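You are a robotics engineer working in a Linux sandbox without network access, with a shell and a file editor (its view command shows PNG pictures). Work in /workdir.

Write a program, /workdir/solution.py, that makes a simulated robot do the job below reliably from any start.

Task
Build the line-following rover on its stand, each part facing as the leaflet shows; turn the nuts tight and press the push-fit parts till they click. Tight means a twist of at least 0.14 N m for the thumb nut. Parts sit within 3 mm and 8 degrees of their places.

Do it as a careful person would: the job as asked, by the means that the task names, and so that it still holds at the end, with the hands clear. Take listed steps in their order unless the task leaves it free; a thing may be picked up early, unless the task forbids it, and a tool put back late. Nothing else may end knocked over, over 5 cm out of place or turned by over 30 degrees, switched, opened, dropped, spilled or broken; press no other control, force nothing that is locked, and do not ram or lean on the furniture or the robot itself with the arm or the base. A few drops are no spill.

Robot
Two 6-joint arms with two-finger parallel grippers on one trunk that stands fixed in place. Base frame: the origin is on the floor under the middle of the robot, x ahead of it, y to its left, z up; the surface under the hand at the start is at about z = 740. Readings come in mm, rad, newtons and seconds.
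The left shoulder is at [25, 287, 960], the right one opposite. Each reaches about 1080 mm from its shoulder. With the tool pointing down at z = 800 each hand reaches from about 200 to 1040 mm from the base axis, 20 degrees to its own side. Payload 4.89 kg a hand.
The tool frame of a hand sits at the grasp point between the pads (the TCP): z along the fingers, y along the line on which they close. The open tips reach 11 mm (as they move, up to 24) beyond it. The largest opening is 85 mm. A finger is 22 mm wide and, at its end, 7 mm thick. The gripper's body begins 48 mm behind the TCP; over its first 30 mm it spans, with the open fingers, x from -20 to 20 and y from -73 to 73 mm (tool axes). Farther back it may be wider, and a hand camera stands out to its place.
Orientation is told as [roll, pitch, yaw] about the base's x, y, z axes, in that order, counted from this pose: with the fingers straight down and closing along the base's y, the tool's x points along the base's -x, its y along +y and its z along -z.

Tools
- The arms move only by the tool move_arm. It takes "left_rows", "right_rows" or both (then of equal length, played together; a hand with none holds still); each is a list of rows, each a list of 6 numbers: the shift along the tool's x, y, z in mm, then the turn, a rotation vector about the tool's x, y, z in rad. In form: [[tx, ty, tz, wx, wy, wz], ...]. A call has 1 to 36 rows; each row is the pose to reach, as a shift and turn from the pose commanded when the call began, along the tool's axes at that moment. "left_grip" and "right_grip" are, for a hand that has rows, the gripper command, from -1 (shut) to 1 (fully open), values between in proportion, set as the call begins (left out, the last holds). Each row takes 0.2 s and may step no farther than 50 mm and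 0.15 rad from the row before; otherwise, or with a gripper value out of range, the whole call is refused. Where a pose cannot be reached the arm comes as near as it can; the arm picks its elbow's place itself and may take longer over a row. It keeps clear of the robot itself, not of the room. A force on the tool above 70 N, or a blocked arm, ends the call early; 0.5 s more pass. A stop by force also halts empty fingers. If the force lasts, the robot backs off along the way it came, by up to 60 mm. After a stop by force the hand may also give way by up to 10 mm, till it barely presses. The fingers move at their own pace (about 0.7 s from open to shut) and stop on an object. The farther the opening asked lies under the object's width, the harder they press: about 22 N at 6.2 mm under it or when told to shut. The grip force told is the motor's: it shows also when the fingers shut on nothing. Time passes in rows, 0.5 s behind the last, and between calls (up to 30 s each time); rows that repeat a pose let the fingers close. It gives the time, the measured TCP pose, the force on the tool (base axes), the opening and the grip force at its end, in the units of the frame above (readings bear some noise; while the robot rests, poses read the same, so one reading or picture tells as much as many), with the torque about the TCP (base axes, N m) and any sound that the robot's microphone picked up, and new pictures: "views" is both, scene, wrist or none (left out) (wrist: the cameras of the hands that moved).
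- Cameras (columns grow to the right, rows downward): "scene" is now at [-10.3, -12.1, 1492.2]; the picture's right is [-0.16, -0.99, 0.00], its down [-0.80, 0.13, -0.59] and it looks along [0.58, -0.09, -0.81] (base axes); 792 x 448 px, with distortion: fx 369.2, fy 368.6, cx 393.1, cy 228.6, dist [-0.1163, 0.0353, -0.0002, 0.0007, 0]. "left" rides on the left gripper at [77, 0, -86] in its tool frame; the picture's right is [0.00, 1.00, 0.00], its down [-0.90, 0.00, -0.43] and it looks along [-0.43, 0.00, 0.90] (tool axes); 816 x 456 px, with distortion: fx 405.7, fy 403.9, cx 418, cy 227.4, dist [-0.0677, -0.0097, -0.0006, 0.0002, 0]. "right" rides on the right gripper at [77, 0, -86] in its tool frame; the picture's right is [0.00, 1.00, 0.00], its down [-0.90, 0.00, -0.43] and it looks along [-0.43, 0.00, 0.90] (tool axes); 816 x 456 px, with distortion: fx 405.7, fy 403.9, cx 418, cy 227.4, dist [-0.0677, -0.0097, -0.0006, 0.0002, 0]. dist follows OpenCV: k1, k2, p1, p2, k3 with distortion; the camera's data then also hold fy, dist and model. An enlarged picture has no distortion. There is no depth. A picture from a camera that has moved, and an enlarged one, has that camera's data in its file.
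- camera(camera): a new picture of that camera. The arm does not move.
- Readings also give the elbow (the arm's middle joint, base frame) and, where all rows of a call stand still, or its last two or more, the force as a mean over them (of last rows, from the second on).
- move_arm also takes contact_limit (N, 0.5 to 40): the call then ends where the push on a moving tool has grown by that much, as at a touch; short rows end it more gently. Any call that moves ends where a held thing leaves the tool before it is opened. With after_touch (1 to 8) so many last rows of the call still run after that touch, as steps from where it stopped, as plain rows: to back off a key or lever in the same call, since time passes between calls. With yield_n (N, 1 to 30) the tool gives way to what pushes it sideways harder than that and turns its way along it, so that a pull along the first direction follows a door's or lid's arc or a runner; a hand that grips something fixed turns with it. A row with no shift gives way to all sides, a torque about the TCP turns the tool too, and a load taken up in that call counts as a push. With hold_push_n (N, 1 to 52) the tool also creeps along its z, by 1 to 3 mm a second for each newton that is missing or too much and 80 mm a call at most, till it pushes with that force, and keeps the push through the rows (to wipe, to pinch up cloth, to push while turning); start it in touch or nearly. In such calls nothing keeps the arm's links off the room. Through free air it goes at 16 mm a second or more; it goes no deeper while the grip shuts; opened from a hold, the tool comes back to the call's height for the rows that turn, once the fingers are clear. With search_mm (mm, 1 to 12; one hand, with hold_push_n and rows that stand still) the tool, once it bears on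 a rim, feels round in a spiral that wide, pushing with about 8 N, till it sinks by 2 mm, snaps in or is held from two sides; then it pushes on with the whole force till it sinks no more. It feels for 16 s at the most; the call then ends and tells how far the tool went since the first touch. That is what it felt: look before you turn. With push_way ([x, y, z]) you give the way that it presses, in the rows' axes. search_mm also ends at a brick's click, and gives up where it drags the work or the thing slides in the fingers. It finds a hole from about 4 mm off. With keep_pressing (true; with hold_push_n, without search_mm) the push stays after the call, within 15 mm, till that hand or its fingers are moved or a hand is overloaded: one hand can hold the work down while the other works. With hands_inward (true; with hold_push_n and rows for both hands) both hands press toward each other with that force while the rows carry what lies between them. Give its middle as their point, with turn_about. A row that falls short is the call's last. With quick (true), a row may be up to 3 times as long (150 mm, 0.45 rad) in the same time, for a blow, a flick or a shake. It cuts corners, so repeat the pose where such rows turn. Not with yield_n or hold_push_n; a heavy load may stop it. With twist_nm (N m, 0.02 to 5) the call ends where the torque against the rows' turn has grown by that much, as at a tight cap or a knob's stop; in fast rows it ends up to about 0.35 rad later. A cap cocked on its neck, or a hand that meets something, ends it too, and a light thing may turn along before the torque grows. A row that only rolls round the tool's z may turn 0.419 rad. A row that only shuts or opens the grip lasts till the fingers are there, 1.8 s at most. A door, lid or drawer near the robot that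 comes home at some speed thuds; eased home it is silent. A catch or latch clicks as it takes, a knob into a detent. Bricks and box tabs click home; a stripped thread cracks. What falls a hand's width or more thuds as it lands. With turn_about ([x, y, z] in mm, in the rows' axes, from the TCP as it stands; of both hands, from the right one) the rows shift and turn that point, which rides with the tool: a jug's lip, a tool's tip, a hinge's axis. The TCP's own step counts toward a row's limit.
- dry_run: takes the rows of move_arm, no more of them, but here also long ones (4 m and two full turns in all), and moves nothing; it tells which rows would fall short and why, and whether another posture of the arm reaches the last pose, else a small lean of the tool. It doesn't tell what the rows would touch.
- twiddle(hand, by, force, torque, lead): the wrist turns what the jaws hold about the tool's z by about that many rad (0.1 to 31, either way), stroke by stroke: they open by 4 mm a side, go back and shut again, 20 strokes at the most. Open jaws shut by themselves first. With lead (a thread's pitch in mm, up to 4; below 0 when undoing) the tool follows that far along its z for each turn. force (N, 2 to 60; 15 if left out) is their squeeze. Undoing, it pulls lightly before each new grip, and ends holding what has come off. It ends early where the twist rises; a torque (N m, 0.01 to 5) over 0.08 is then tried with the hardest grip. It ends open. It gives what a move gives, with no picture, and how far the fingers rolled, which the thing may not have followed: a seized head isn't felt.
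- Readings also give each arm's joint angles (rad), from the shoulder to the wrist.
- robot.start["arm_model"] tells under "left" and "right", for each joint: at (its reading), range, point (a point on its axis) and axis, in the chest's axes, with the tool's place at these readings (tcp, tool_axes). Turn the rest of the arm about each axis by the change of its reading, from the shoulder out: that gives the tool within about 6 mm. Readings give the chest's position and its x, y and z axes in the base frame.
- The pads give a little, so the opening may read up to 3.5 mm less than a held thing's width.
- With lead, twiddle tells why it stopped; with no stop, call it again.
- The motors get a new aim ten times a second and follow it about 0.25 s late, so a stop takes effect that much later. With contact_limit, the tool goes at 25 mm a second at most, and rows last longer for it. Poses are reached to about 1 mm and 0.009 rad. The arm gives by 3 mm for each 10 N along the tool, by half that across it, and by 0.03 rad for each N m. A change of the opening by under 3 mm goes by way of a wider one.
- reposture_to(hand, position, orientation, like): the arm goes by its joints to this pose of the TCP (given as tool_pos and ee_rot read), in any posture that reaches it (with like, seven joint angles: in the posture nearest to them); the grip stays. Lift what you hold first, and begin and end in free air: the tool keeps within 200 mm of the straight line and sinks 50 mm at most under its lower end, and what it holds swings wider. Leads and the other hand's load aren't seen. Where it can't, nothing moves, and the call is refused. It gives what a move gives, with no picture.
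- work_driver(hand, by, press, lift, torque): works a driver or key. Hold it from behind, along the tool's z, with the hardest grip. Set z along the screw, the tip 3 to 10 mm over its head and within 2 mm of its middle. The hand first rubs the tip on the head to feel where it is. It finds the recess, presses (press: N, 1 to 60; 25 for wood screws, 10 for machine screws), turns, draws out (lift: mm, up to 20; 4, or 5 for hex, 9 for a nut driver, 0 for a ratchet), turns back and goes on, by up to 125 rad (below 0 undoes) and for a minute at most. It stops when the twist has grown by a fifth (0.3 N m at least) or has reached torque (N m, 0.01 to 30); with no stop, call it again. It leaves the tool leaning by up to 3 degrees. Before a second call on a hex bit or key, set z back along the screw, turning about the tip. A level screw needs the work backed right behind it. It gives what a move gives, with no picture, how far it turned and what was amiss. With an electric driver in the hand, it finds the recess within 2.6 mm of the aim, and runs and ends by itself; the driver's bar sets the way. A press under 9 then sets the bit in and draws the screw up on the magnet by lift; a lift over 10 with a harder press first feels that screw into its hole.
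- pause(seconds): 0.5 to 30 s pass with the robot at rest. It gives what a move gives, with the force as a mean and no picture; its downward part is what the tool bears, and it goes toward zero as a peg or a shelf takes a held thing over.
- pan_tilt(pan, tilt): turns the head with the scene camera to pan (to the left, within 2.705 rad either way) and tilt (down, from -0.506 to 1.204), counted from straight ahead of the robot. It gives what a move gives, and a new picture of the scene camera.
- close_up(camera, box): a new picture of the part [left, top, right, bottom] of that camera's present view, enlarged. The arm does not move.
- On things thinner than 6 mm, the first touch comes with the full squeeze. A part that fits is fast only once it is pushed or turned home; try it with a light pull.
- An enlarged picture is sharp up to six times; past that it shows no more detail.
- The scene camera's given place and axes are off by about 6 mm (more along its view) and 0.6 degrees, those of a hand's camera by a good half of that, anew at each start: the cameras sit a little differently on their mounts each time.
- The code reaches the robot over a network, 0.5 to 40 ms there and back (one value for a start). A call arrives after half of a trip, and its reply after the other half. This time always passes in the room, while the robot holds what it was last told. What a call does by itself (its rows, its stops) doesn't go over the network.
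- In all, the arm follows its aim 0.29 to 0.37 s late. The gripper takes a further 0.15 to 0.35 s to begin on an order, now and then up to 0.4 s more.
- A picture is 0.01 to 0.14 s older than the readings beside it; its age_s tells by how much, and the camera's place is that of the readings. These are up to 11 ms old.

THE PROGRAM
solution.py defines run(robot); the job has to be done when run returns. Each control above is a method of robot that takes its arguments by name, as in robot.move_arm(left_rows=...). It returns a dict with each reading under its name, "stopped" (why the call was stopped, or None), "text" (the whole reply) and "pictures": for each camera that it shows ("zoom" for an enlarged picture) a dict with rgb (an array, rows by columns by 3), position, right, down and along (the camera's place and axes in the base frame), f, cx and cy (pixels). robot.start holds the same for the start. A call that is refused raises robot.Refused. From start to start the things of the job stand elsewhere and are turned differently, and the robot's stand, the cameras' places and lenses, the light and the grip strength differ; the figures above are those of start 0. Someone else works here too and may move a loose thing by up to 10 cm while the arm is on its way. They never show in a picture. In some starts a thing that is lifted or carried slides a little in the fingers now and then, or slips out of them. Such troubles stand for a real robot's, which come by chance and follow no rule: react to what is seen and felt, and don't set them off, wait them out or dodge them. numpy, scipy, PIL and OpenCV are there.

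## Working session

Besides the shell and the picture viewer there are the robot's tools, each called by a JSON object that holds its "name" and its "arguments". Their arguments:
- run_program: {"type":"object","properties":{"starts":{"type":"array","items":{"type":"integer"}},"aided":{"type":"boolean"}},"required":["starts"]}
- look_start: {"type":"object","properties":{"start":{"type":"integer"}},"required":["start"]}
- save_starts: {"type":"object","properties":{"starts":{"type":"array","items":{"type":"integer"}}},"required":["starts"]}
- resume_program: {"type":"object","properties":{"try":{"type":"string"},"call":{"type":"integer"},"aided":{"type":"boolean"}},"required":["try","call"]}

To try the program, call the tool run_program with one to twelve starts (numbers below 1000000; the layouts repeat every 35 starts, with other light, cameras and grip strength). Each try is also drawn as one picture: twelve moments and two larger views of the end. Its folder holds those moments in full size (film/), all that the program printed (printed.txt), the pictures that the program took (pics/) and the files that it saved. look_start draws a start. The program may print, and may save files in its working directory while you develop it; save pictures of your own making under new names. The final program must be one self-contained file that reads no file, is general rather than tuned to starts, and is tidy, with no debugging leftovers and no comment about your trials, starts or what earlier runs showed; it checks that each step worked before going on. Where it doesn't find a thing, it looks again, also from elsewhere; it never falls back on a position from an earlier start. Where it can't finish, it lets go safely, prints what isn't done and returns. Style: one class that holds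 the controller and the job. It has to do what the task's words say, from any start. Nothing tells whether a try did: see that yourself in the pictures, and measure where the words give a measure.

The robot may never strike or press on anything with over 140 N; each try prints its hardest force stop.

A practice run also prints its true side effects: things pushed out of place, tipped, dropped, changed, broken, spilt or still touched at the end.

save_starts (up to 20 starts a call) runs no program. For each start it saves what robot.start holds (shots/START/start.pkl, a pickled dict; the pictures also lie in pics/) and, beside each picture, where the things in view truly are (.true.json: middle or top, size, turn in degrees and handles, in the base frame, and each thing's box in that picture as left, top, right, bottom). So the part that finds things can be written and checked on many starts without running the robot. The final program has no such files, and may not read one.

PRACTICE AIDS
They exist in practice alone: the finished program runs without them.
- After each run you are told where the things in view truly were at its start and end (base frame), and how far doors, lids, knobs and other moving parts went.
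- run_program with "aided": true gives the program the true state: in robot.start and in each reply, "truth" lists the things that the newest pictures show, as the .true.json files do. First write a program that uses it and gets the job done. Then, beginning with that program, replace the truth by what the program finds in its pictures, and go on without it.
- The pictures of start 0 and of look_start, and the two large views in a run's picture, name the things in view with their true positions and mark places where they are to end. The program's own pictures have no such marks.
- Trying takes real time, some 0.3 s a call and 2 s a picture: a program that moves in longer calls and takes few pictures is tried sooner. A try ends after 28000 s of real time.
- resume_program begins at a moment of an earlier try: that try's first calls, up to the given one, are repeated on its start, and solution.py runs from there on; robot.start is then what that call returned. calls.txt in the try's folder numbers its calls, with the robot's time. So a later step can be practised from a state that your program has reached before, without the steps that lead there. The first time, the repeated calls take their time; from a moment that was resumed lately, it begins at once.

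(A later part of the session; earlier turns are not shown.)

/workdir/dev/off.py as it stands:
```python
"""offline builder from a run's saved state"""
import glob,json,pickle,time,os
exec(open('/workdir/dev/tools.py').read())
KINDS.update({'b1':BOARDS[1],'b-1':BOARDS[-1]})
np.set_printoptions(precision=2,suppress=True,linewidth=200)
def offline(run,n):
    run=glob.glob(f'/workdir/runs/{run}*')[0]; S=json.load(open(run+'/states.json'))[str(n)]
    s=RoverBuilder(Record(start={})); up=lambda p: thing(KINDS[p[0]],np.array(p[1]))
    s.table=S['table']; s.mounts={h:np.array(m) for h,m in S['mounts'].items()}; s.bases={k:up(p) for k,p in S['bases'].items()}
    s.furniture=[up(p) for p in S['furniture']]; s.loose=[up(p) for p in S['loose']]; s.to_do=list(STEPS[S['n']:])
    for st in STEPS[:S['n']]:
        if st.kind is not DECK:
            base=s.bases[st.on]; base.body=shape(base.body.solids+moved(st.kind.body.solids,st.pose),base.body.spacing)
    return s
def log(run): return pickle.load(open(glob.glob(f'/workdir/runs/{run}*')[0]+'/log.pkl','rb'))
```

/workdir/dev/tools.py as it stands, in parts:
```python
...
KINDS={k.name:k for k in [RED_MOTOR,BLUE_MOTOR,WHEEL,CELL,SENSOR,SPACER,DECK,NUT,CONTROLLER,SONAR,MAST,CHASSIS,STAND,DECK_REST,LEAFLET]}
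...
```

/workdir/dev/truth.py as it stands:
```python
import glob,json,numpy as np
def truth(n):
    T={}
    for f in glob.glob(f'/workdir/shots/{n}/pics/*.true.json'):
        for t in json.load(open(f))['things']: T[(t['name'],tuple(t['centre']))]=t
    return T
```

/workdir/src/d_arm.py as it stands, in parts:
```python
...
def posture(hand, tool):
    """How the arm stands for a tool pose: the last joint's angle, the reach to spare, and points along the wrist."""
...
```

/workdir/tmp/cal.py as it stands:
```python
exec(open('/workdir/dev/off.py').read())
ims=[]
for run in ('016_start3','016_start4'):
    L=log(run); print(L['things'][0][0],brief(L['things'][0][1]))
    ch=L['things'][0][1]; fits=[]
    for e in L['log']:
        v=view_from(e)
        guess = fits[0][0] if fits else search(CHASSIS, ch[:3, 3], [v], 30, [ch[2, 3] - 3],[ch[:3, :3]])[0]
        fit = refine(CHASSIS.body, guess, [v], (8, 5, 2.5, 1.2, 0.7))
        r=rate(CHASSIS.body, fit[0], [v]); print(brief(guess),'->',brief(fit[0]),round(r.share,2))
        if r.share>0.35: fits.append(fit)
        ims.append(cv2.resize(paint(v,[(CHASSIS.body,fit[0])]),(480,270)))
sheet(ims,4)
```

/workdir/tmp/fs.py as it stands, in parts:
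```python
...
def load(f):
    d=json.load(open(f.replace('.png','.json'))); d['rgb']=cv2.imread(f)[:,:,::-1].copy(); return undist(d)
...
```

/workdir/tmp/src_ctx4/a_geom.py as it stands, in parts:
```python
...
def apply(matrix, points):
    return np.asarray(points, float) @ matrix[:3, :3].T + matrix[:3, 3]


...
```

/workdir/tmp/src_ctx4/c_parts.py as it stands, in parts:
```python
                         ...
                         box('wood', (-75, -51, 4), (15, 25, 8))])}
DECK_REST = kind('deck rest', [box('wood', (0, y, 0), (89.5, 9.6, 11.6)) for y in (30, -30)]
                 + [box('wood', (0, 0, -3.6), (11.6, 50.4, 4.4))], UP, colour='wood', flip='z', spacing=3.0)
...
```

{"name": "run_program", "arguments": {"starts": [11,12,13,14,15,16,17,18,19,1]}}

```text
start 11: the program ran to its end; ended at 160 s after 74 calls; force stops 0; side effects: none; picture: runs/020_start11/film.png
truly, at the start (base frame, mm): long spacer middle [794.0, 106.0, 763.0], turned -28.0 degrees; long spacer middle [795.0, 269.0, 763.0], turned 158.0 degrees; long spacer middle [566.0, 355.0, 755.0], turned 65.0 degrees; long spacer middle [675.0, 190.0, 763.0], turned 47.0 degrees; top deck middle [945.0, 321.0, 754.0], turned -109.0 degrees; gear motor middle [709.0, 392.0, 751.0], turned 174.0 degrees; rover wheel middle [755.0, 142.0, 776.0], turned -171.0 degrees; line sensor middle [734.0, 195.0, 758.0], turned 90.0 degrees; gear motor middle [559.0, -163.0, 755.0], turned 20.0 degrees; rover wheel middle [744.0, -174.0, 776.0], turned 178.0 degrees; line sensor middle [533.0, -307.0, 750.0], turned -69.0 degrees; battery cell middle [719.0, 109.0, 757.0], turned -91.0 degrees; battery cell middle [713.0, 253.0, 757.0], turned -149.0 degrees; thumb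 nut middle [583.0, 2.0, 746.0], turned 157.0 degrees; thumb nut middle [587.0, -44.0, 746.0], turned 101.0 degrees; thumb nut middle [594.0, -377.0, 754.0], turned 2.0 degrees
truly, at the end (base frame, mm): long spacer middle [794.0, 106.0, 763.0], turned -28.0 degrees; long spacer middle [795.0, 269.0, 763.0], turned 158.0 degrees; long spacer middle [566.0, 355.0, 755.0], turned 65.0 degrees; long spacer middle [675.0, 190.0, 763.0], turned 47.0 degrees; top deck middle [945.0, 321.0, 754.0], turned -109.0 degrees; gear motor middle [709.0, 392.0, 751.0], turned 174.0 degrees; rover wheel middle [755.0, 142.0, 776.0], turned -171.0 degrees; line sensor middle [734.0, 195.0, 758.0], turned 90.0 degrees; gear motor middle [559.0, -163.0, 755.0], turned 20.0 degrees; rover wheel middle [744.0, -174.0, 776.0], turned 178.0 degrees; line sensor middle [533.0, -307.0, 750.0], turned -69.0 degrees; battery cell middle [719.0, 109.0, 757.0], turned -91.0 degrees; battery cell middle [713.0, 253.0, 757.0], turned -149.0 degrees; thumb nut middle [583.0, 2.0, 746.0], turned 157.0 degrees; thumb nut middle [587.0, -44.0, 746.0], turned 101.0 degrees; thumb nut middle [594.0, -377.0, 754.0], turned 2.0 degrees
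Not done: red motor, blue motor, wheel, wheel, cell, cell, line sensor, line sensor, spacer, spacer, spacer, spacer, deck, thumb nut, thumb nut, thumb nut, thumb nut, controller, sonar, mast
real 522 s; {}

start 12: the program ran to its end; ended at 156 s after 72 calls; force stops 0; side effects: none; picture: runs/020_start12/film.png
truly, at the start (base frame, mm): long spacer middle [454.0, 447.0, 755.0], turned 69.0 degrees; long spacer middle [442.0, 340.0, 755.0], turned 82.0 degrees; long spacer middle [692.0, 437.0, 763.0], turned -17.0 degrees; long spacer middle [767.0, 382.0, 755.0], turned 125.0 degrees; top deck middle [881.0, 261.0, 758.0], turned -165.0 degrees; gear motor middle [759.0, 443.0, 751.0], turned -108.0 degrees; rover wheel middle [653.0, 238.0, 776.0], turned -175.0 degrees; line sensor middle [496.0, 107.0, 750.0], turned -26.0 degrees; gear motor middle [474.0, 5.0, 751.0], turned 80.0 degrees; rover wheel middle [640.0, -65.0, 776.0], turned -175.0 degrees; line sensor middle [761.0, -255.0, 750.0], turned 29.0 degrees; battery cell middle [504.0, 464.0, 755.0], turned -2.0 degrees; battery cell middle [500.0, 272.0, 757.0], turned -29.0 degrees; thumb nut middle [523.0, -101.0, 754.0], turned -64.0 degrees; thumb nut middle [629.0, 1.0, 746.0], turned -55.0 degrees; thumb nut middle [457.0, -284.0, 746.0], turned -66.0 degrees
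truly, at the end (base frame, mm): long spacer middle [454.0, 447.0, 755.0], turned 69.0 degrees; long spacer middle [442.0, 340.0, 755.0], turned 82.0 degrees; long spacer middle [692.0, 437.0, 763.0], turned -17.0 degrees; long spacer middle [767.0, 382.0, 755.0], turned 125.0 degrees; top deck middle [881.0, 261.0, 758.0], turned -165.0 degrees; gear motor middle [759.0, 443.0, 751.0], turned -108.0 degrees; rover wheel middle [653.0, 238.0, 776.0], turned -175.0 degrees; line sensor middle [496.0, 107.0, 750.0], turned -26.0 degrees; gear motor middle [474.0, 5.0, 751.0], turned 80.0 degrees; rover wheel middle [640.0, -65.0, 776.0], turned -175.0 degrees; line sensor middle [761.0, -255.0, 750.0], turned 29.0 degrees; battery cell middle [504.0, 464.0, 755.0], turned -2.0 degrees; battery cell middle [500.0, 272.0, 757.0], turned -29.0 degrees; thumb nut middle [523.0, -101.0, 754.0], turned -64.0 degrees; thumb nut middle [629.0, 1.0, 746.0], turned -55.0 degrees; thumb nut middle [457.0, -284.0, 746.0], turned -66.0 degrees
Not done: red motor, blue motor, wheel, wheel, cell, cell, line sensor, line sensor, spacer, spacer, spacer, spacer, deck, thumb nut, thumb nut, thumb nut, thumb nut, controller, sonar, mast
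real 518 s; {}

start 13: the program ran to its end; ended at 159 s after 74 calls; force stops 0; side effects: none; picture: runs/020_start13/film.png
truly, at the start (base frame, mm): long spacer middle [933.0, 318.0, 755.0], turned -79.0 degrees; long spacer middle [751.0, 343.0, 763.0], turned -96.0 degrees; long spacer middle [529.0, 218.0, 755.0], turned -108.0 degrees; long spacer middle [809.0, 222.0, 746.0], turned 86.0 degrees; top deck middle [876.0, 198.0, 760.0], turned -90.0 degrees; gear motor middle [578.0, 0.0, 751.0], turned 48.0 degrees; rover wheel middle [738.0, 160.0, 776.0], turned -175.0 degrees; line sensor middle [810.0, 285.0, 747.0], turned -77.0 degrees; gear motor middle [575.0, -313.0, 755.0], turned 85.0 degrees; rover wheel middle [758.0, -173.0, 776.0], turned -177.0 degrees; line sensor middle [867.0, -335.0, 750.0], turned -20.0 degrees; battery cell middle [981.0, 195.0, 749.0], turned 36.0 degrees; battery cell middle [638.0, 193.0, 757.0], turned -148.0 degrees; thumb nut middle [859.0, -247.0, 746.0], turned -53.0 degrees; thumb nut middle [815.0, -264.0, 754.0], turned -116.0 degrees; thumb nut middle [864.0, -186.0, 746.0], turned 92.0 degrees
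truly, at the end (base frame, mm): long spacer middle [933.0, 318.0, 755.0], turned -79.0 degrees; long spacer middle [751.0, 343.0, 763.0], turned -96.0 degrees; long spacer middle [529.0, 218.0, 755.0], turned -108.0 degrees; long spacer middle [809.0, 222.0, 746.0], turned 86.0 degrees; top deck middle [876.0, 198.0, 760.0], turned -90.0 degrees; gear motor middle [578.0, 0.0, 751.0], turned 48.0 degrees; rover wheel middle [738.0, 160.0, 776.0], turned -175.0 degrees; line sensor middle [810.0, 285.0, 747.0], turned -77.0 degrees; gear motor middle [575.0, -313.0, 755.0], turned 85.0 degrees; rover wheel middle [758.0, -173.0, 776.0], turned -177.0 degrees; line sensor middle [867.0, -335.0, 750.0], turned -20.0 degrees; battery cell middle [981.0, 195.0, 749.0], turned 36.0 degrees; battery cell middle [638.0, 193.0, 757.0], turned -148.0 degrees; thumb nut middle [859.0, -247.0, 746.0], turned -53.0 degrees; thumb nut middle [815.0, -264.0, 754.0], turned -116.0 degrees; thumb nut middle [864.0, -186.0, 746.0], turned 92.0 degrees
Not done: red motor, blue motor, wheel, wheel, cell, cell, line sensor, line sensor, spacer, spacer, spacer, spacer, deck, thumb nut, thumb nut, thumb nut, thumb nut, controller, sonar, mast
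real 513 s; {}

start 14: the program ran to its end; ended at 156 s after 73 calls; force stops 0; side effects: none; picture: runs/020_start14/film.png
truly, at the start (base frame, mm): long spacer middle [790.0, 173.0, 755.0], turned 118.0 degrees; long spacer middle [497.0, 272.0, 755.0], turned -92.0 degrees; long spacer middle [730.0, 129.0, 755.0], turned 151.0 degrees; long spacer middle [654.0, 321.0, 763.0], turned -127.0 degrees; top deck middle [931.0, 265.0, 757.0], turned 122.0 degrees; gear motor middle [647.0, 397.0, 759.0], turned -126.0 degrees; rover wheel middle [693.0, 208.0, 776.0], turned -174.0 degrees; line sensor middle [512.0, 34.0, 750.0], turned -146.0 degrees; gear motor middle [580.0, -125.0, 759.0], turned -90.0 degrees; rover wheel middle [690.0, -115.0, 776.0], turned -177.0 degrees; line sensor middle [783.0, -107.0, 750.0], turned 73.0 degrees; battery cell middle [806.0, 386.0, 749.0], turned -56.0 degrees; battery cell middle [539.0, 253.0, 757.0], turned 123.0 degrees; thumb nut middle [796.0, -317.0, 746.0], turned -3.0 degrees; thumb nut middle [558.0, -68.0, 750.0], turned 30.0 degrees; thumb nut middle [514.0, -78.0, 746.0], turned -85.0 degrees
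truly, at the end (base frame, mm): long spacer middle [790.0, 173.0, 755.0], turned 118.0 degrees; long spacer middle [497.0, 272.0, 755.0], turned -92.0 degrees; long spacer middle [730.0, 129.0, 755.0], turned 151.0 degrees; long spacer middle [654.0, 321.0, 763.0], turned -127.0 degrees; top deck middle [931.0, 265.0, 757.0], turned 122.0 degrees; gear motor middle [647.0, 397.0, 759.0], turned -126.0 degrees; rover wheel middle [693.0, 208.0, 776.0], turned -174.0 degrees; line sensor middle [512.0, 34.0, 750.0], turned -146.0 degrees; gear motor middle [580.0, -125.0, 759.0], turned -90.0 degrees; rover wheel middle [690.0, -115.0, 776.0], turned -177.0 degrees; line sensor middle [783.0, -107.0, 750.0], turned 73.0 degrees; battery cell middle [806.0, 386.0, 749.0], turned -56.0 degrees; battery cell middle [539.0, 253.0, 757.0], turned 123.0 degrees; thumb nut middle [796.0, -317.0, 746.0], turned -3.0 degrees; thumb nut middle [558.0, -68.0, 750.0], turned 30.0 degrees; thumb nut middle [514.0, -78.0, 746.0], turned -85.0 degrees
Not done: red motor, blue motor, wheel, wheel, cell, cell, line sensor, line sensor, spacer, spacer, spacer, spacer, deck, thumb nut, thumb nut, thumb nut, thumb nut, controller, sonar, mast
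real 450 s; {}

start 15: the program ran to its end; ended at 157 s after 72 calls; force stops 0; side effects: none; picture: runs/020_start15/film.png
truly, at the start (base frame, mm): long spacer middle [734.0, 254.0, 763.0], turned -34.0 degrees; long spacer middle [860.0, 225.0, 755.0], turned -56.0 degrees; long spacer middle [975.0, 201.0, 755.0], turned 52.0 degrees; long spacer middle [834.0, 75.0, 746.0], turned -80.0 degrees; top deck middle [1012.0, 89.0, 755.0], turned -175.0 degrees; gear motor middle [569.0, -11.0, 751.0], turned -44.0 degrees; rover wheel middle [762.0, 82.0, 776.0], turned -180.0 degrees; line sensor middle [620.0, 299.0, 758.0], turned 47.0 degrees; gear motor middle [745.0, -161.0, 755.0], turned 102.0 degrees; rover wheel middle [740.0, -215.0, 776.0], turned -177.0 degrees; line sensor middle [682.0, -473.0, 750.0], turned 166.0 degrees; battery cell middle [536.0, 151.0, 749.0], turned 47.0 degrees; battery cell middle [658.0, 289.0, 757.0], turned -173.0 degrees; thumb nut middle [734.0, -486.0, 746.0], turned 173.0 degrees; thumb nut middle [760.0, -418.0, 754.0], turned -17.0 degrees; thumb nut middle [842.0, -406.0, 746.0], turned -11.0 degrees
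truly, at the end (base frame, mm): long spacer middle [734.0, 254.0, 763.0], turned -34.0 degrees; long spacer middle [860.0, 225.0, 755.0], turned -56.0 degrees; long spacer middle [975.0, 201.0, 755.0], turned 52.0 degrees; long spacer middle [834.0, 75.0, 746.0], turned -80.0 degrees; top deck middle [1012.0, 89.0, 755.0], turned -175.0 degrees; gear motor middle [569.0, -11.0, 751.0], turned -44.0 degrees; rover wheel middle [762.0, 82.0, 776.0], turned -180.0 degrees; line sensor middle [620.0, 299.0, 758.0], turned 47.0 degrees; gear motor middle [745.0, -161.0, 755.0], turned 102.0 degrees; rover wheel middle [740.0, -215.0, 776.0], turned -177.0 degrees; line sensor middle [682.0, -473.0, 750.0], turned 166.0 degrees; battery cell middle [536.0, 151.0, 749.0], turned 47.0 degrees; battery cell middle [658.0, 289.0, 757.0], turned -173.0 degrees; thumb nut middle [734.0, -486.0, 746.0], turned 173.0 degrees; thumb nut middle [760.0, -418.0, 754.0], turned -17.0 degrees; thumb nut middle [842.0, -406.0, 746.0], turned -11.0 degrees
Not done: red motor, blue motor, wheel, wheel, cell, cell, line sensor, line sensor, spacer, spacer, spacer, spacer, deck, thumb nut, thumb nut, thumb nut, thumb nut, controller, sonar, mast
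real 526 s; {}

start 16: the program ran to its end; ended at 161 s after 73 calls; force stops 0; side effects: none; picture: runs/020_start16/film.png
truly, at the start (base frame, mm): long spacer middle [594.0, 214.0, 763.0], turned 138.0 degrees; long spacer middle [758.0, 239.0, 763.0], turned -24.0 degrees; long spacer middle [797.0, 94.0, 746.0], turned -91.0 degrees; long spacer middle [536.0, 141.0, 755.0], turned 111.0 degrees; top deck middle [928.0, 259.0, 755.0], turned 35.0 degrees; gear motor middle [700.0, 192.0, 759.0], turned -21.0 degrees; rover wheel middle [727.0, 93.0, 776.0], turned -180.0 degrees; line sensor middle [817.0, 242.0, 750.0], turned -85.0 degrees; gear motor middle [732.0, -462.0, 755.0], turned 161.0 degrees; rover wheel middle [740.0, -215.0, 776.0], turned -178.0 degrees; line sensor middle [702.0, -269.0, 758.0], turned 178.0 degrees; battery cell middle [584.0, -46.0, 749.0], turned -153.0 degrees; battery cell middle [576.0, 279.0, 757.0], turned -9.0 degrees; thumb nut middle [851.0, -229.0, 746.0], turned -11.0 degrees; thumb nut middle [860.0, -170.0, 746.0], turned -93.0 degrees; thumb nut middle [864.0, -357.0, 746.0], turned 115.0 degrees
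truly, at the end (base frame, mm): long spacer middle [594.0, 214.0, 763.0], turned 138.0 degrees; long spacer middle [758.0, 239.0, 763.0], turned -24.0 degrees; long spacer middle [797.0, 94.0, 746.0], turned -91.0 degrees; long spacer middle [536.0, 141.0, 755.0], turned 111.0 degrees; top deck middle [928.0, 259.0, 755.0], turned 35.0 degrees; gear motor middle [700.0, 192.0, 759.0], turned -21.0 degrees; rover wheel middle [727.0, 93.0, 776.0], turned -180.0 degrees; line sensor middle [817.0, 242.0, 750.0], turned -85.0 degrees; gear motor middle [732.0, -462.0, 755.0], turned 161.0 degrees; rover wheel middle [740.0, -215.0, 776.0], turned -178.0 degrees; line sensor middle [702.0, -269.0, 758.0], turned 178.0 degrees; battery cell middle [584.0, -46.0, 749.0], turned -153.0 degrees; battery cell middle [576.0, 279.0, 757.0], turned -9.0 degrees; thumb nut middle [851.0, -229.0, 746.0], turned -11.0 degrees; thumb nut middle [860.0, -170.0, 746.0], turned -93.0 degrees; thumb nut middle [864.0, -357.0, 746.0], turned 115.0 degrees
Not done: red motor, blue motor, wheel, wheel, cell, cell, line sensor, line sensor, spacer, spacer, spacer, spacer, deck, thumb nut, thumb nut, thumb nut, thumb nut, controller, sonar, mast
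real 494 s; {}

start 17: the program ran to its end; ended at 41 s after 22 calls; force stops 0; side effects: none; picture: runs/020_start17/film.png
truly, at the start (base frame, mm): long spacer middle [749.0, 246.0, 755.0], turned -61.0 degrees; long spacer middle [654.0, 215.0, 755.0], turned 55.0 degrees; long spacer middle [819.0, 226.0, 755.0], turned -20.0 degrees; long spacer middle [810.0, 397.0, 763.0], turned -1.0 degrees; top deck middle [969.0, 395.0, 760.0], turned -61.0 degrees; gear motor middle [654.0, 331.0, 759.0], turned 78.0 degrees; rover wheel middle [792.0, 301.0, 776.0], turned -173.0 degrees; line sensor middle [600.0, 202.0, 750.0], turned -111.0 degrees; gear motor middle [792.0, -166.0, 759.0], turned -95.0 degrees; rover wheel middle [790.0, -15.0, 776.0], turned -175.0 degrees; line sensor middle [806.0, -123.0, 758.0], turned 76.0 degrees; battery cell middle [623.0, 140.0, 749.0], turned 37.0 degrees; battery cell middle [729.0, 478.0, 757.0], turned 141.0 degrees; thumb nut middle [603.0, -58.0, 746.0], turned -136.0 degrees; thumb nut middle [892.0, -64.0, 746.0], turned 134.0 degrees; thumb nut middle [647.0, 50.0, 746.0], turned 38.0 degrees
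truly, at the end (base frame, mm): long spacer middle [749.0, 246.0, 755.0], turned -61.0 degrees; long spacer middle [654.0, 215.0, 755.0], turned 55.0 degrees; long spacer middle [819.0, 226.0, 755.0], turned -20.0 degrees; long spacer middle [810.0, 397.0, 763.0], turned -1.0 degrees; top deck middle [969.0, 395.0, 760.0], turned -61.0 degrees; gear motor middle [654.0, 331.0, 759.0], turned 78.0 degrees; rover wheel middle [792.0, 301.0, 776.0], turned -173.0 degrees; line sensor middle [600.0, 202.0, 750.0], turned -111.0 degrees; gear motor middle [792.0, -166.0, 759.0], turned -95.0 degrees; rover wheel middle [790.0, -15.0, 776.0], turned -175.0 degrees; line sensor middle [806.0, -123.0, 758.0], turned 76.0 degrees; battery cell middle [623.0, 140.0, 749.0], turned 37.0 degrees; battery cell middle [729.0, 478.0, 757.0], turned 141.0 degrees; thumb nut middle [603.0, -58.0, 746.0], turned -136.0 degrees; thumb nut middle [892.0, -64.0, 746.0], turned 134.0 degrees; thumb nut middle [647.0, 50.0, 746.0], turned 38.0 degrees
Stopped: the right camera gets too few views of the chassis
Not done: red motor, blue motor, wheel, wheel, cell, cell, line sensor, line sensor, spacer, spacer, spacer, spacer, deck, thumb nut, thumb nut, thumb nut, thumb nut, controller, sonar, mast
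real 57 s; {}

start 18: the program ran to its end; ended at 157 s after 72 calls; force stops 0; side effects: none; picture: runs/020_start18/film.png
truly, at the start (base frame, mm): long spacer middle [739.0, 399.0, 763.0], turned -156.0 degrees; long spacer middle [553.0, 292.0, 763.0], turned 28.0 degrees; long spacer middle [777.0, 317.0, 755.0], turned 71.0 degrees; long spacer middle [505.0, 306.0, 746.0], turned -88.0 degrees; top deck middle [984.0, 247.0, 756.0], turned 174.0 degrees; gear motor middle [523.0, 246.0, 759.0], turned -90.0 degrees; rover wheel middle [685.0, 223.0, 776.0], turned -177.0 degrees; line sensor middle [806.0, 436.0, 750.0], turned -44.0 degrees; gear motor middle [520.0, -285.0, 758.0], turned 146.0 degrees; rover wheel middle [690.0, -65.0, 776.0], turned -178.0 degrees; line sensor middle [816.0, -102.0, 750.0], turned 17.0 degrees; battery cell middle [593.0, 424.0, 757.0], turned -28.0 degrees; battery cell middle [525.0, 120.0, 749.0], turned -160.0 degrees; thumb nut middle [617.0, -145.0, 754.0], turned -36.0 degrees; thumb nut middle [662.0, -119.0, 754.0], turned -170.0 degrees; thumb nut middle [781.0, -275.0, 746.0], turned 99.0 degrees
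truly, at the end (base frame, mm): long spacer middle [739.0, 399.0, 763.0], turned -156.0 degrees; long spacer middle [553.0, 292.0, 763.0], turned 28.0 degrees; long spacer middle [777.0, 317.0, 755.0], turned 71.0 degrees; long spacer middle [505.0, 306.0, 746.0], turned -88.0 degrees; top deck middle [984.0, 247.0, 756.0], turned 174.0 degrees; gear motor middle [523.0, 246.0, 759.0], turned -90.0 degrees; rover wheel middle [685.0, 223.0, 776.0], turned -177.0 degrees; line sensor middle [806.0, 436.0, 750.0], turned -44.0 degrees; gear motor middle [520.0, -285.0, 758.0], turned 146.0 degrees; rover wheel middle [690.0, -65.0, 776.0], turned -178.0 degrees; line sensor middle [816.0, -102.0, 750.0], turned 17.0 degrees; battery cell middle [593.0, 424.0, 757.0], turned -28.0 degrees; battery cell middle [525.0, 120.0, 749.0], turned -160.0 degrees; thumb nut middle [617.0, -145.0, 754.0], turned -36.0 degrees; thumb nut middle [662.0, -119.0, 754.0], turned -170.0 degrees; thumb nut middle [781.0, -275.0, 746.0], turned 99.0 degrees
Not done: red motor, blue motor, wheel, wheel, cell, cell, line sensor, line sensor, spacer, spacer, spacer, spacer, deck, thumb nut, thumb nut, thumb nut, thumb nut, controller, sonar, mast
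real 487 s; {}

start 19: the program ran to its end; ended at 157 s after 74 calls; force stops 0; side effects: none; picture: runs/020_start19/film.png
truly, at the start (base frame, mm): long spacer middle [628.0, 340.0, 763.0], turned -149.0 degrees; long spacer middle [863.0, 303.0, 755.0], turned -102.0 degrees; long spacer middle [689.0, 306.0, 763.0], turned -4.0 degrees; long spacer middle [703.0, 202.0, 763.0], turned 178.0 degrees; top deck middle [954.0, 269.0, 755.0], turned 71.0 degrees; gear motor middle [618.0, 152.0, 759.0], turned 164.0 degrees; rover wheel middle [756.0, 144.0, 776.0], turned -177.0 degrees; line sensor middle [589.0, 62.0, 750.0], turned 47.0 degrees; gear motor middle [581.0, -23.0, 751.0], turned 11.0 degrees; rover wheel middle [740.0, -165.0, 776.0], turned -175.0 degrees; line sensor middle [668.0, -376.0, 758.0], turned 16.0 degrees; battery cell middle [706.0, 83.0, 749.0], turned 111.0 degrees; battery cell middle [544.0, 335.0, 749.0], turned -26.0 degrees; thumb nut middle [576.0, -224.0, 754.0], turned 53.0 degrees; thumb nut middle [828.0, -103.0, 746.0], turned 42.0 degrees; thumb nut middle [657.0, -114.0, 746.0], turned 179.0 degrees
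truly, at the end (base frame, mm): long spacer middle [628.0, 340.0, 763.0], turned -149.0 degrees; long spacer middle [863.0, 303.0, 755.0], turned -102.0 degrees; long spacer middle [689.0, 306.0, 763.0], turned -4.0 degrees; long spacer middle [703.0, 202.0, 763.0], turned 178.0 degrees; top deck middle [954.0, 269.0, 755.0], turned 71.0 degrees; gear motor middle [618.0, 152.0, 759.0], turned 164.0 degrees; rover wheel middle [756.0, 144.0, 776.0], turned -177.0 degrees; line sensor middle [589.0, 62.0, 750.0], turned 47.0 degrees; gear motor middle [581.0, -23.0, 751.0], turned 11.0 degrees; rover wheel middle [740.0, -165.0, 776.0], turned -175.0 degrees; line sensor middle [668.0, -376.0, 758.0], turned 16.0 degrees; battery cell middle [706.0, 83.0, 749.0], turned 111.0 degrees; battery cell middle [544.0, 335.0, 749.0], turned -26.0 degrees; thumb nut middle [576.0, -224.0, 754.0], turned 53.0 degrees; thumb nut middle [828.0, -103.0, 746.0], turned 42.0 degrees; thumb nut middle [657.0, -114.0, 746.0], turned 179.0 degrees
Not done: red motor, blue motor, wheel, wheel, cell, cell, line sensor, line sensor, spacer, spacer, spacer, spacer, deck, thumb nut, thumb nut, thumb nut, thumb nut, controller, sonar, mast
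real 486 s; {}

start 1: the program ran to its end; ended at 158 s after 74 calls; force stops 0; side effects: none; picture: runs/020_start1/film.png
truly, at the start (base frame, mm): long spacer middle [809.0, 314.0, 755.0], turned 93.0 degrees; long spacer middle [644.0, 191.0, 763.0], turned -118.0 degrees; long spacer middle [777.0, 109.0, 755.0], turned -159.0 degrees; long spacer middle [496.0, 353.0, 755.0], turned 89.0 degrees; top deck middle [933.0, 190.0, 757.0], turned 129.0 degrees; gear motor middle [857.0, 329.0, 751.0], turned 39.0 degrees; rover wheel middle [690.0, 145.0, 776.0], turned -177.0 degrees; line sensor middle [730.0, 364.0, 758.0], turned -85.0 degrees; gear motor middle [795.0, -132.0, 751.0], turned -37.0 degrees; rover wheel middle [690.0, -165.0, 776.0], turned -174.0 degrees; line sensor middle [790.0, -190.0, 750.0], turned -10.0 degrees; battery cell middle [666.0, 335.0, 757.0], turned 156.0 degrees; battery cell middle [529.0, 300.0, 757.0], turned 103.0 degrees; thumb nut middle [502.0, -299.0, 746.0], turned 64.0 degrees; thumb nut middle [543.0, -246.0, 754.0], turned -30.0 degrees; thumb nut middle [655.0, -442.0, 746.0], turned 54.0 degrees
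truly, at the end (base frame, mm): long spacer middle [809.0, 314.0, 755.0], turned 93.0 degrees; long spacer middle [644.0, 191.0, 763.0], turned -118.0 degrees; long spacer middle [777.0, 109.0, 755.0], turned -159.0 degrees; long spacer middle [496.0, 353.0, 755.0], turned 89.0 degrees; top deck middle [933.0, 190.0, 757.0], turned 129.0 degrees; gear motor middle [857.0, 329.0, 751.0], turned 39.0 degrees; rover wheel middle [690.0, 145.0, 776.0], turned -177.0 degrees; line sensor middle [730.0, 364.0, 758.0], turned -85.0 degrees; gear motor middle [795.0, -132.0, 751.0], turned -37.0 degrees; rover wheel middle [690.0, -165.0, 776.0], turned -174.0 degrees; line sensor middle [790.0, -190.0, 750.0], turned -10.0 degrees; battery cell middle [666.0, 335.0, 757.0], turned 156.0 degrees; battery cell middle [529.0, 300.0, 757.0], turned 103.0 degrees; thumb nut middle [502.0, -299.0, 746.0], turned 64.0 degrees; thumb nut middle [543.0, -246.0, 754.0], turned -30.0 degrees; thumb nut middle [655.0, -442.0, 746.0], turned 54.0 degrees
Not done: red motor, blue motor, wheel, wheel, cell, cell, line sensor, line sensor, spacer, spacer, spacer, spacer, deck, thumb nut, thumb nut, thumb nut, thumb nut, controller, sonar, mast
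real 500 s; {}
```

```bash
cd /workdir
cat > dev/sv.py <<'E'
"""offline survey check against truth"""
exec(open('/workdir/dev/off.py').read()); exec(open('/workdir/dev/truth.py').read())
RUNS={0:'016_start0',2:'016_start2',**{n:f'019_start{n}' for n in range(3,11)},**{n:f'020_start{n}' for n in [1]+list(range(11,20))}}
def rundir(n): return '/workdir/runs/'+RUNS[n]
def slog(n): return pickle.load(open(rundir(n)+'/log.pkl','rb'))
def compare(n,things):
    T=[t for t in truth(n).values()]; out=[]
    for name,P in things:
        if name in('chassis','stand','board','leaflet','deck rest'): continue
        key={'red motor':'motor','blue motor':'motor','deck':'deck','thumb nut':'nut','sonar':'sonar'}.get(name,name)
        c=[t for t in T if key in t['name']]
        b=KINDS[name].body; mid=apply(P,(b.low+b.high)/2)
        if c:
            t=min(c,key=lambda t:np.linalg.norm(mid-t['centre'])); d=np.linalg.norm(mid-t['centre'])
            if d>6: out.append(f"{name}@{mid.round()} d={d:.0f}")
    return out
E
cat > tmp/a.py <<'E'
exec(open('/workdir/dev/sv.py').read())
import collections
print(collections.Counter(t['name'] for n in range(20) for t in truth(n).values()))
for n in range(20):
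    L=slog(n); tr=open(rundir(n)+'/trace.txt').read().split('\n')[0]
    print(n,tr[tr.find('missing'):][:80],compare(n,L['things']), 'rest' if any(a=='deck rest' for a,_ in L['things']) else 'NO REST')
E
python tmp/a.py
```

```text
Counter({'long spacer': 80, 'thumb nut': 60, 'gear motor': 40, 'rover wheel': 40, 'line sensor': 40, 'battery cell': 40, 'top deck': 20})
0 missing ['spacer', 'spacer', 'spacer', 'spacer'] ['red motor@[399. 141. 760.] d=10', 'blue motor@[ 487. -305.  759.] d=8', 'thumb nut@[ 414. -287.  748.] d=158', 'spacer@[367. 147. 751.] d=93'] rest
1 missing [] ['red motor@[850. 323. 751.] d=9', 'blue motor@[ 802. -138.  752.] d=9', 'thumb nut@[ 542. -424.  747.] d=114', 'spacer@[1040.    5.  740.] d=283'] rest
2 missing [] ['red motor@[538. 217. 760.] d=9', 'blue motor@[526. -19. 753.] d=9', 'thumb nut@[ 551. -321.  747.] d=73'] rest
3 missing [] ['red motor@[561. 120. 752.] d=9', 'blue motor@[ 565. -103.  757.] d=9', 'thumb nut@[ 627. -248.  751.] d=106'] rest
4 missing [] ['red motor@[525. 376. 760.] d=9', 'blue motor@[636. -56. 757.] d=9', 'thumb nut@[ 487. -119.  747.] d=164'] rest
5 missing [] ['red motor@[633.  32. 754.] d=9', 'blue motor@[ 654. -397.  758.] d=8', 'thumb nut@[ 529. -273.  755.] d=94'] rest
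6 missing ['spacer', 'spacer', 'spacer', 'spacer', 'deck'] ['red motor@[432. 161. 759.] d=9', 'blue motor@[ 429. -138.  752.] d=9', 'thumb nut@[ 535. -505.  747.] d=186'] rest
7 missing ['spacer', 'spacer', 'spacer', 'spacer'] ['red motor@[533.  27. 751.] d=9', 'blue motor@[ 812. -216.  752.] d=9', 'thumb nut@[619. -95. 747.] d=209'] NO REST
8 missing [] ['red motor@[418. 287. 760.] d=9', 'blue motor@[ 567. -324.  760.] d=10', 'thumb nut@[ 593. -409.  747.] d=286'] NO REST
9 missing [] ['red motor@[543. 442. 760.] d=9', 'blue motor@[484.  36. 751.] d=9', 'thumb nut@[ 742. -271.  748.] d=116', 'thumb nut@[434. 506. 753.] d=673'] rest
10 missing ['deck'] ['red motor@[901. 245. 752.] d=9', 'blue motor@[ 552. -442.  751.] d=10', 'thumb nut@[ 704. -207.  749.] d=193', 'spacer@[ 952. -326.  749.] d=474'] NO REST
11 missing [] ['red motor@[716. 390. 752.] d=8', 'blue motor@[ 567. -160.  757.] d=9', 'thumb nut@[ 756. -451.  746.] d=178'] rest
12 missing [] ['red motor@[762. 453. 752.] d=10', 'blue motor@[476.  15. 752.] d=10', 'thumb nut@[ 587. -276.  754.] d=131'] rest
13 missing [] ['red motor@[573.  -6. 751.] d=8', 'blue motor@[ 575. -303.  757.] d=10', 'thumb nut@[ 561. -121.  748.] d=291'] rest
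14 missing ['spacer', 'spacer', 'spacer', 'spacer'] ['red motor@[653. 404. 760.] d=9', 'blue motor@[ 580. -134.  760.] d=9', 'thumb nut@[ 657. -333.  755.] d=140'] rest
15 missing [] ['deck@[999.  89. 769.] d=19', 'red motor@[562.  -4. 751.] d=10', 'blue motor@[ 743. -153.  752.] d=9', 'thumb nut@[ 536. -399.  748.] d=217'] rest
16 missing [] ['red motor@[692. 196. 759.] d=9', 'blue motor@[ 723. -458.  756.] d=10', 'thumb nut@[ 652. -246.  756.] d=200'] rest
17 } [] NO REST
18 missing [] ['red motor@[523. 255. 760.] d=9', 'blue motor@[ 512. -280.  757.] d=9', 'thumb nut@[710.  -2. 743.] d=127'] rest
19 missing [] ['red motor@[628. 150. 760.] d=10', 'blue motor@[590. -22. 752.] d=9', 'thumb nut@[ 827. -150.  755.] d=48'] rest
```

```bash
cd /workdir && sed -i "s/for run in ('016_start3','016_start4')/for run in ('020_start17',)/" tmp/cal.py && python tmp/cal.py; cat runs/020_start17/trace.txt
```

```text
chassis [788.3 139.  770. ] z[0.01 0.   1.  ] x[ 1.    0.01 -0.01]
[788.  145.3 770.8] z[0.01 0.   1.  ] x[ 1.    0.01 -0.01] -> [792.3 145.6 767.7] z[-0. -0.  1.] x[1. 0. 0.] 0.45
[792.3 145.6 767.7] z[-0. -0.  1.] x[1. 0. 0.] -> [793.4 145.5 769.6] z[ 0. -0.  1.] x[ 1.  0. -0.] 0.48
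[792.3 145.6 767.7] z[-0. -0.  1.] x[1. 0. 0.] -> [790.5 136.9 763.9] z[-0.  0.  1.] x[ 1. -0.  0.] 0.36
[792.3 145.6 767.7] z[-0. -0.  1.] x[1. 0. 0.] -> [790.6 137.  764.1] z[-0.  0.  1.] x[ 1. -0.  0.] 0.3
[792.3 145.6 767.7] z[-0. -0.  1.] x[1. 0. 0.] -> [785.  148.3 765. ] z[ 0. -0.  1.] x[ 1. -0. -0.] 0.22
[792.3 145.6 767.7] z[-0. -0.  1.] x[1. 0. 0.] -> [788.3 150.9 764. ] z[ 0.01 -0.02  1.  ] x[ 1.    0.01 -0.01] 0.16
[792.3 145.6 767.7] z[-0. -0.  1.] x[1. 0. 0.] -> [783.5 138.3 768.5] z[-0.02 -0.09  1.  ] x[ 1.   -0.05  0.01] 0.04
[  57s c22] cpu {}
```

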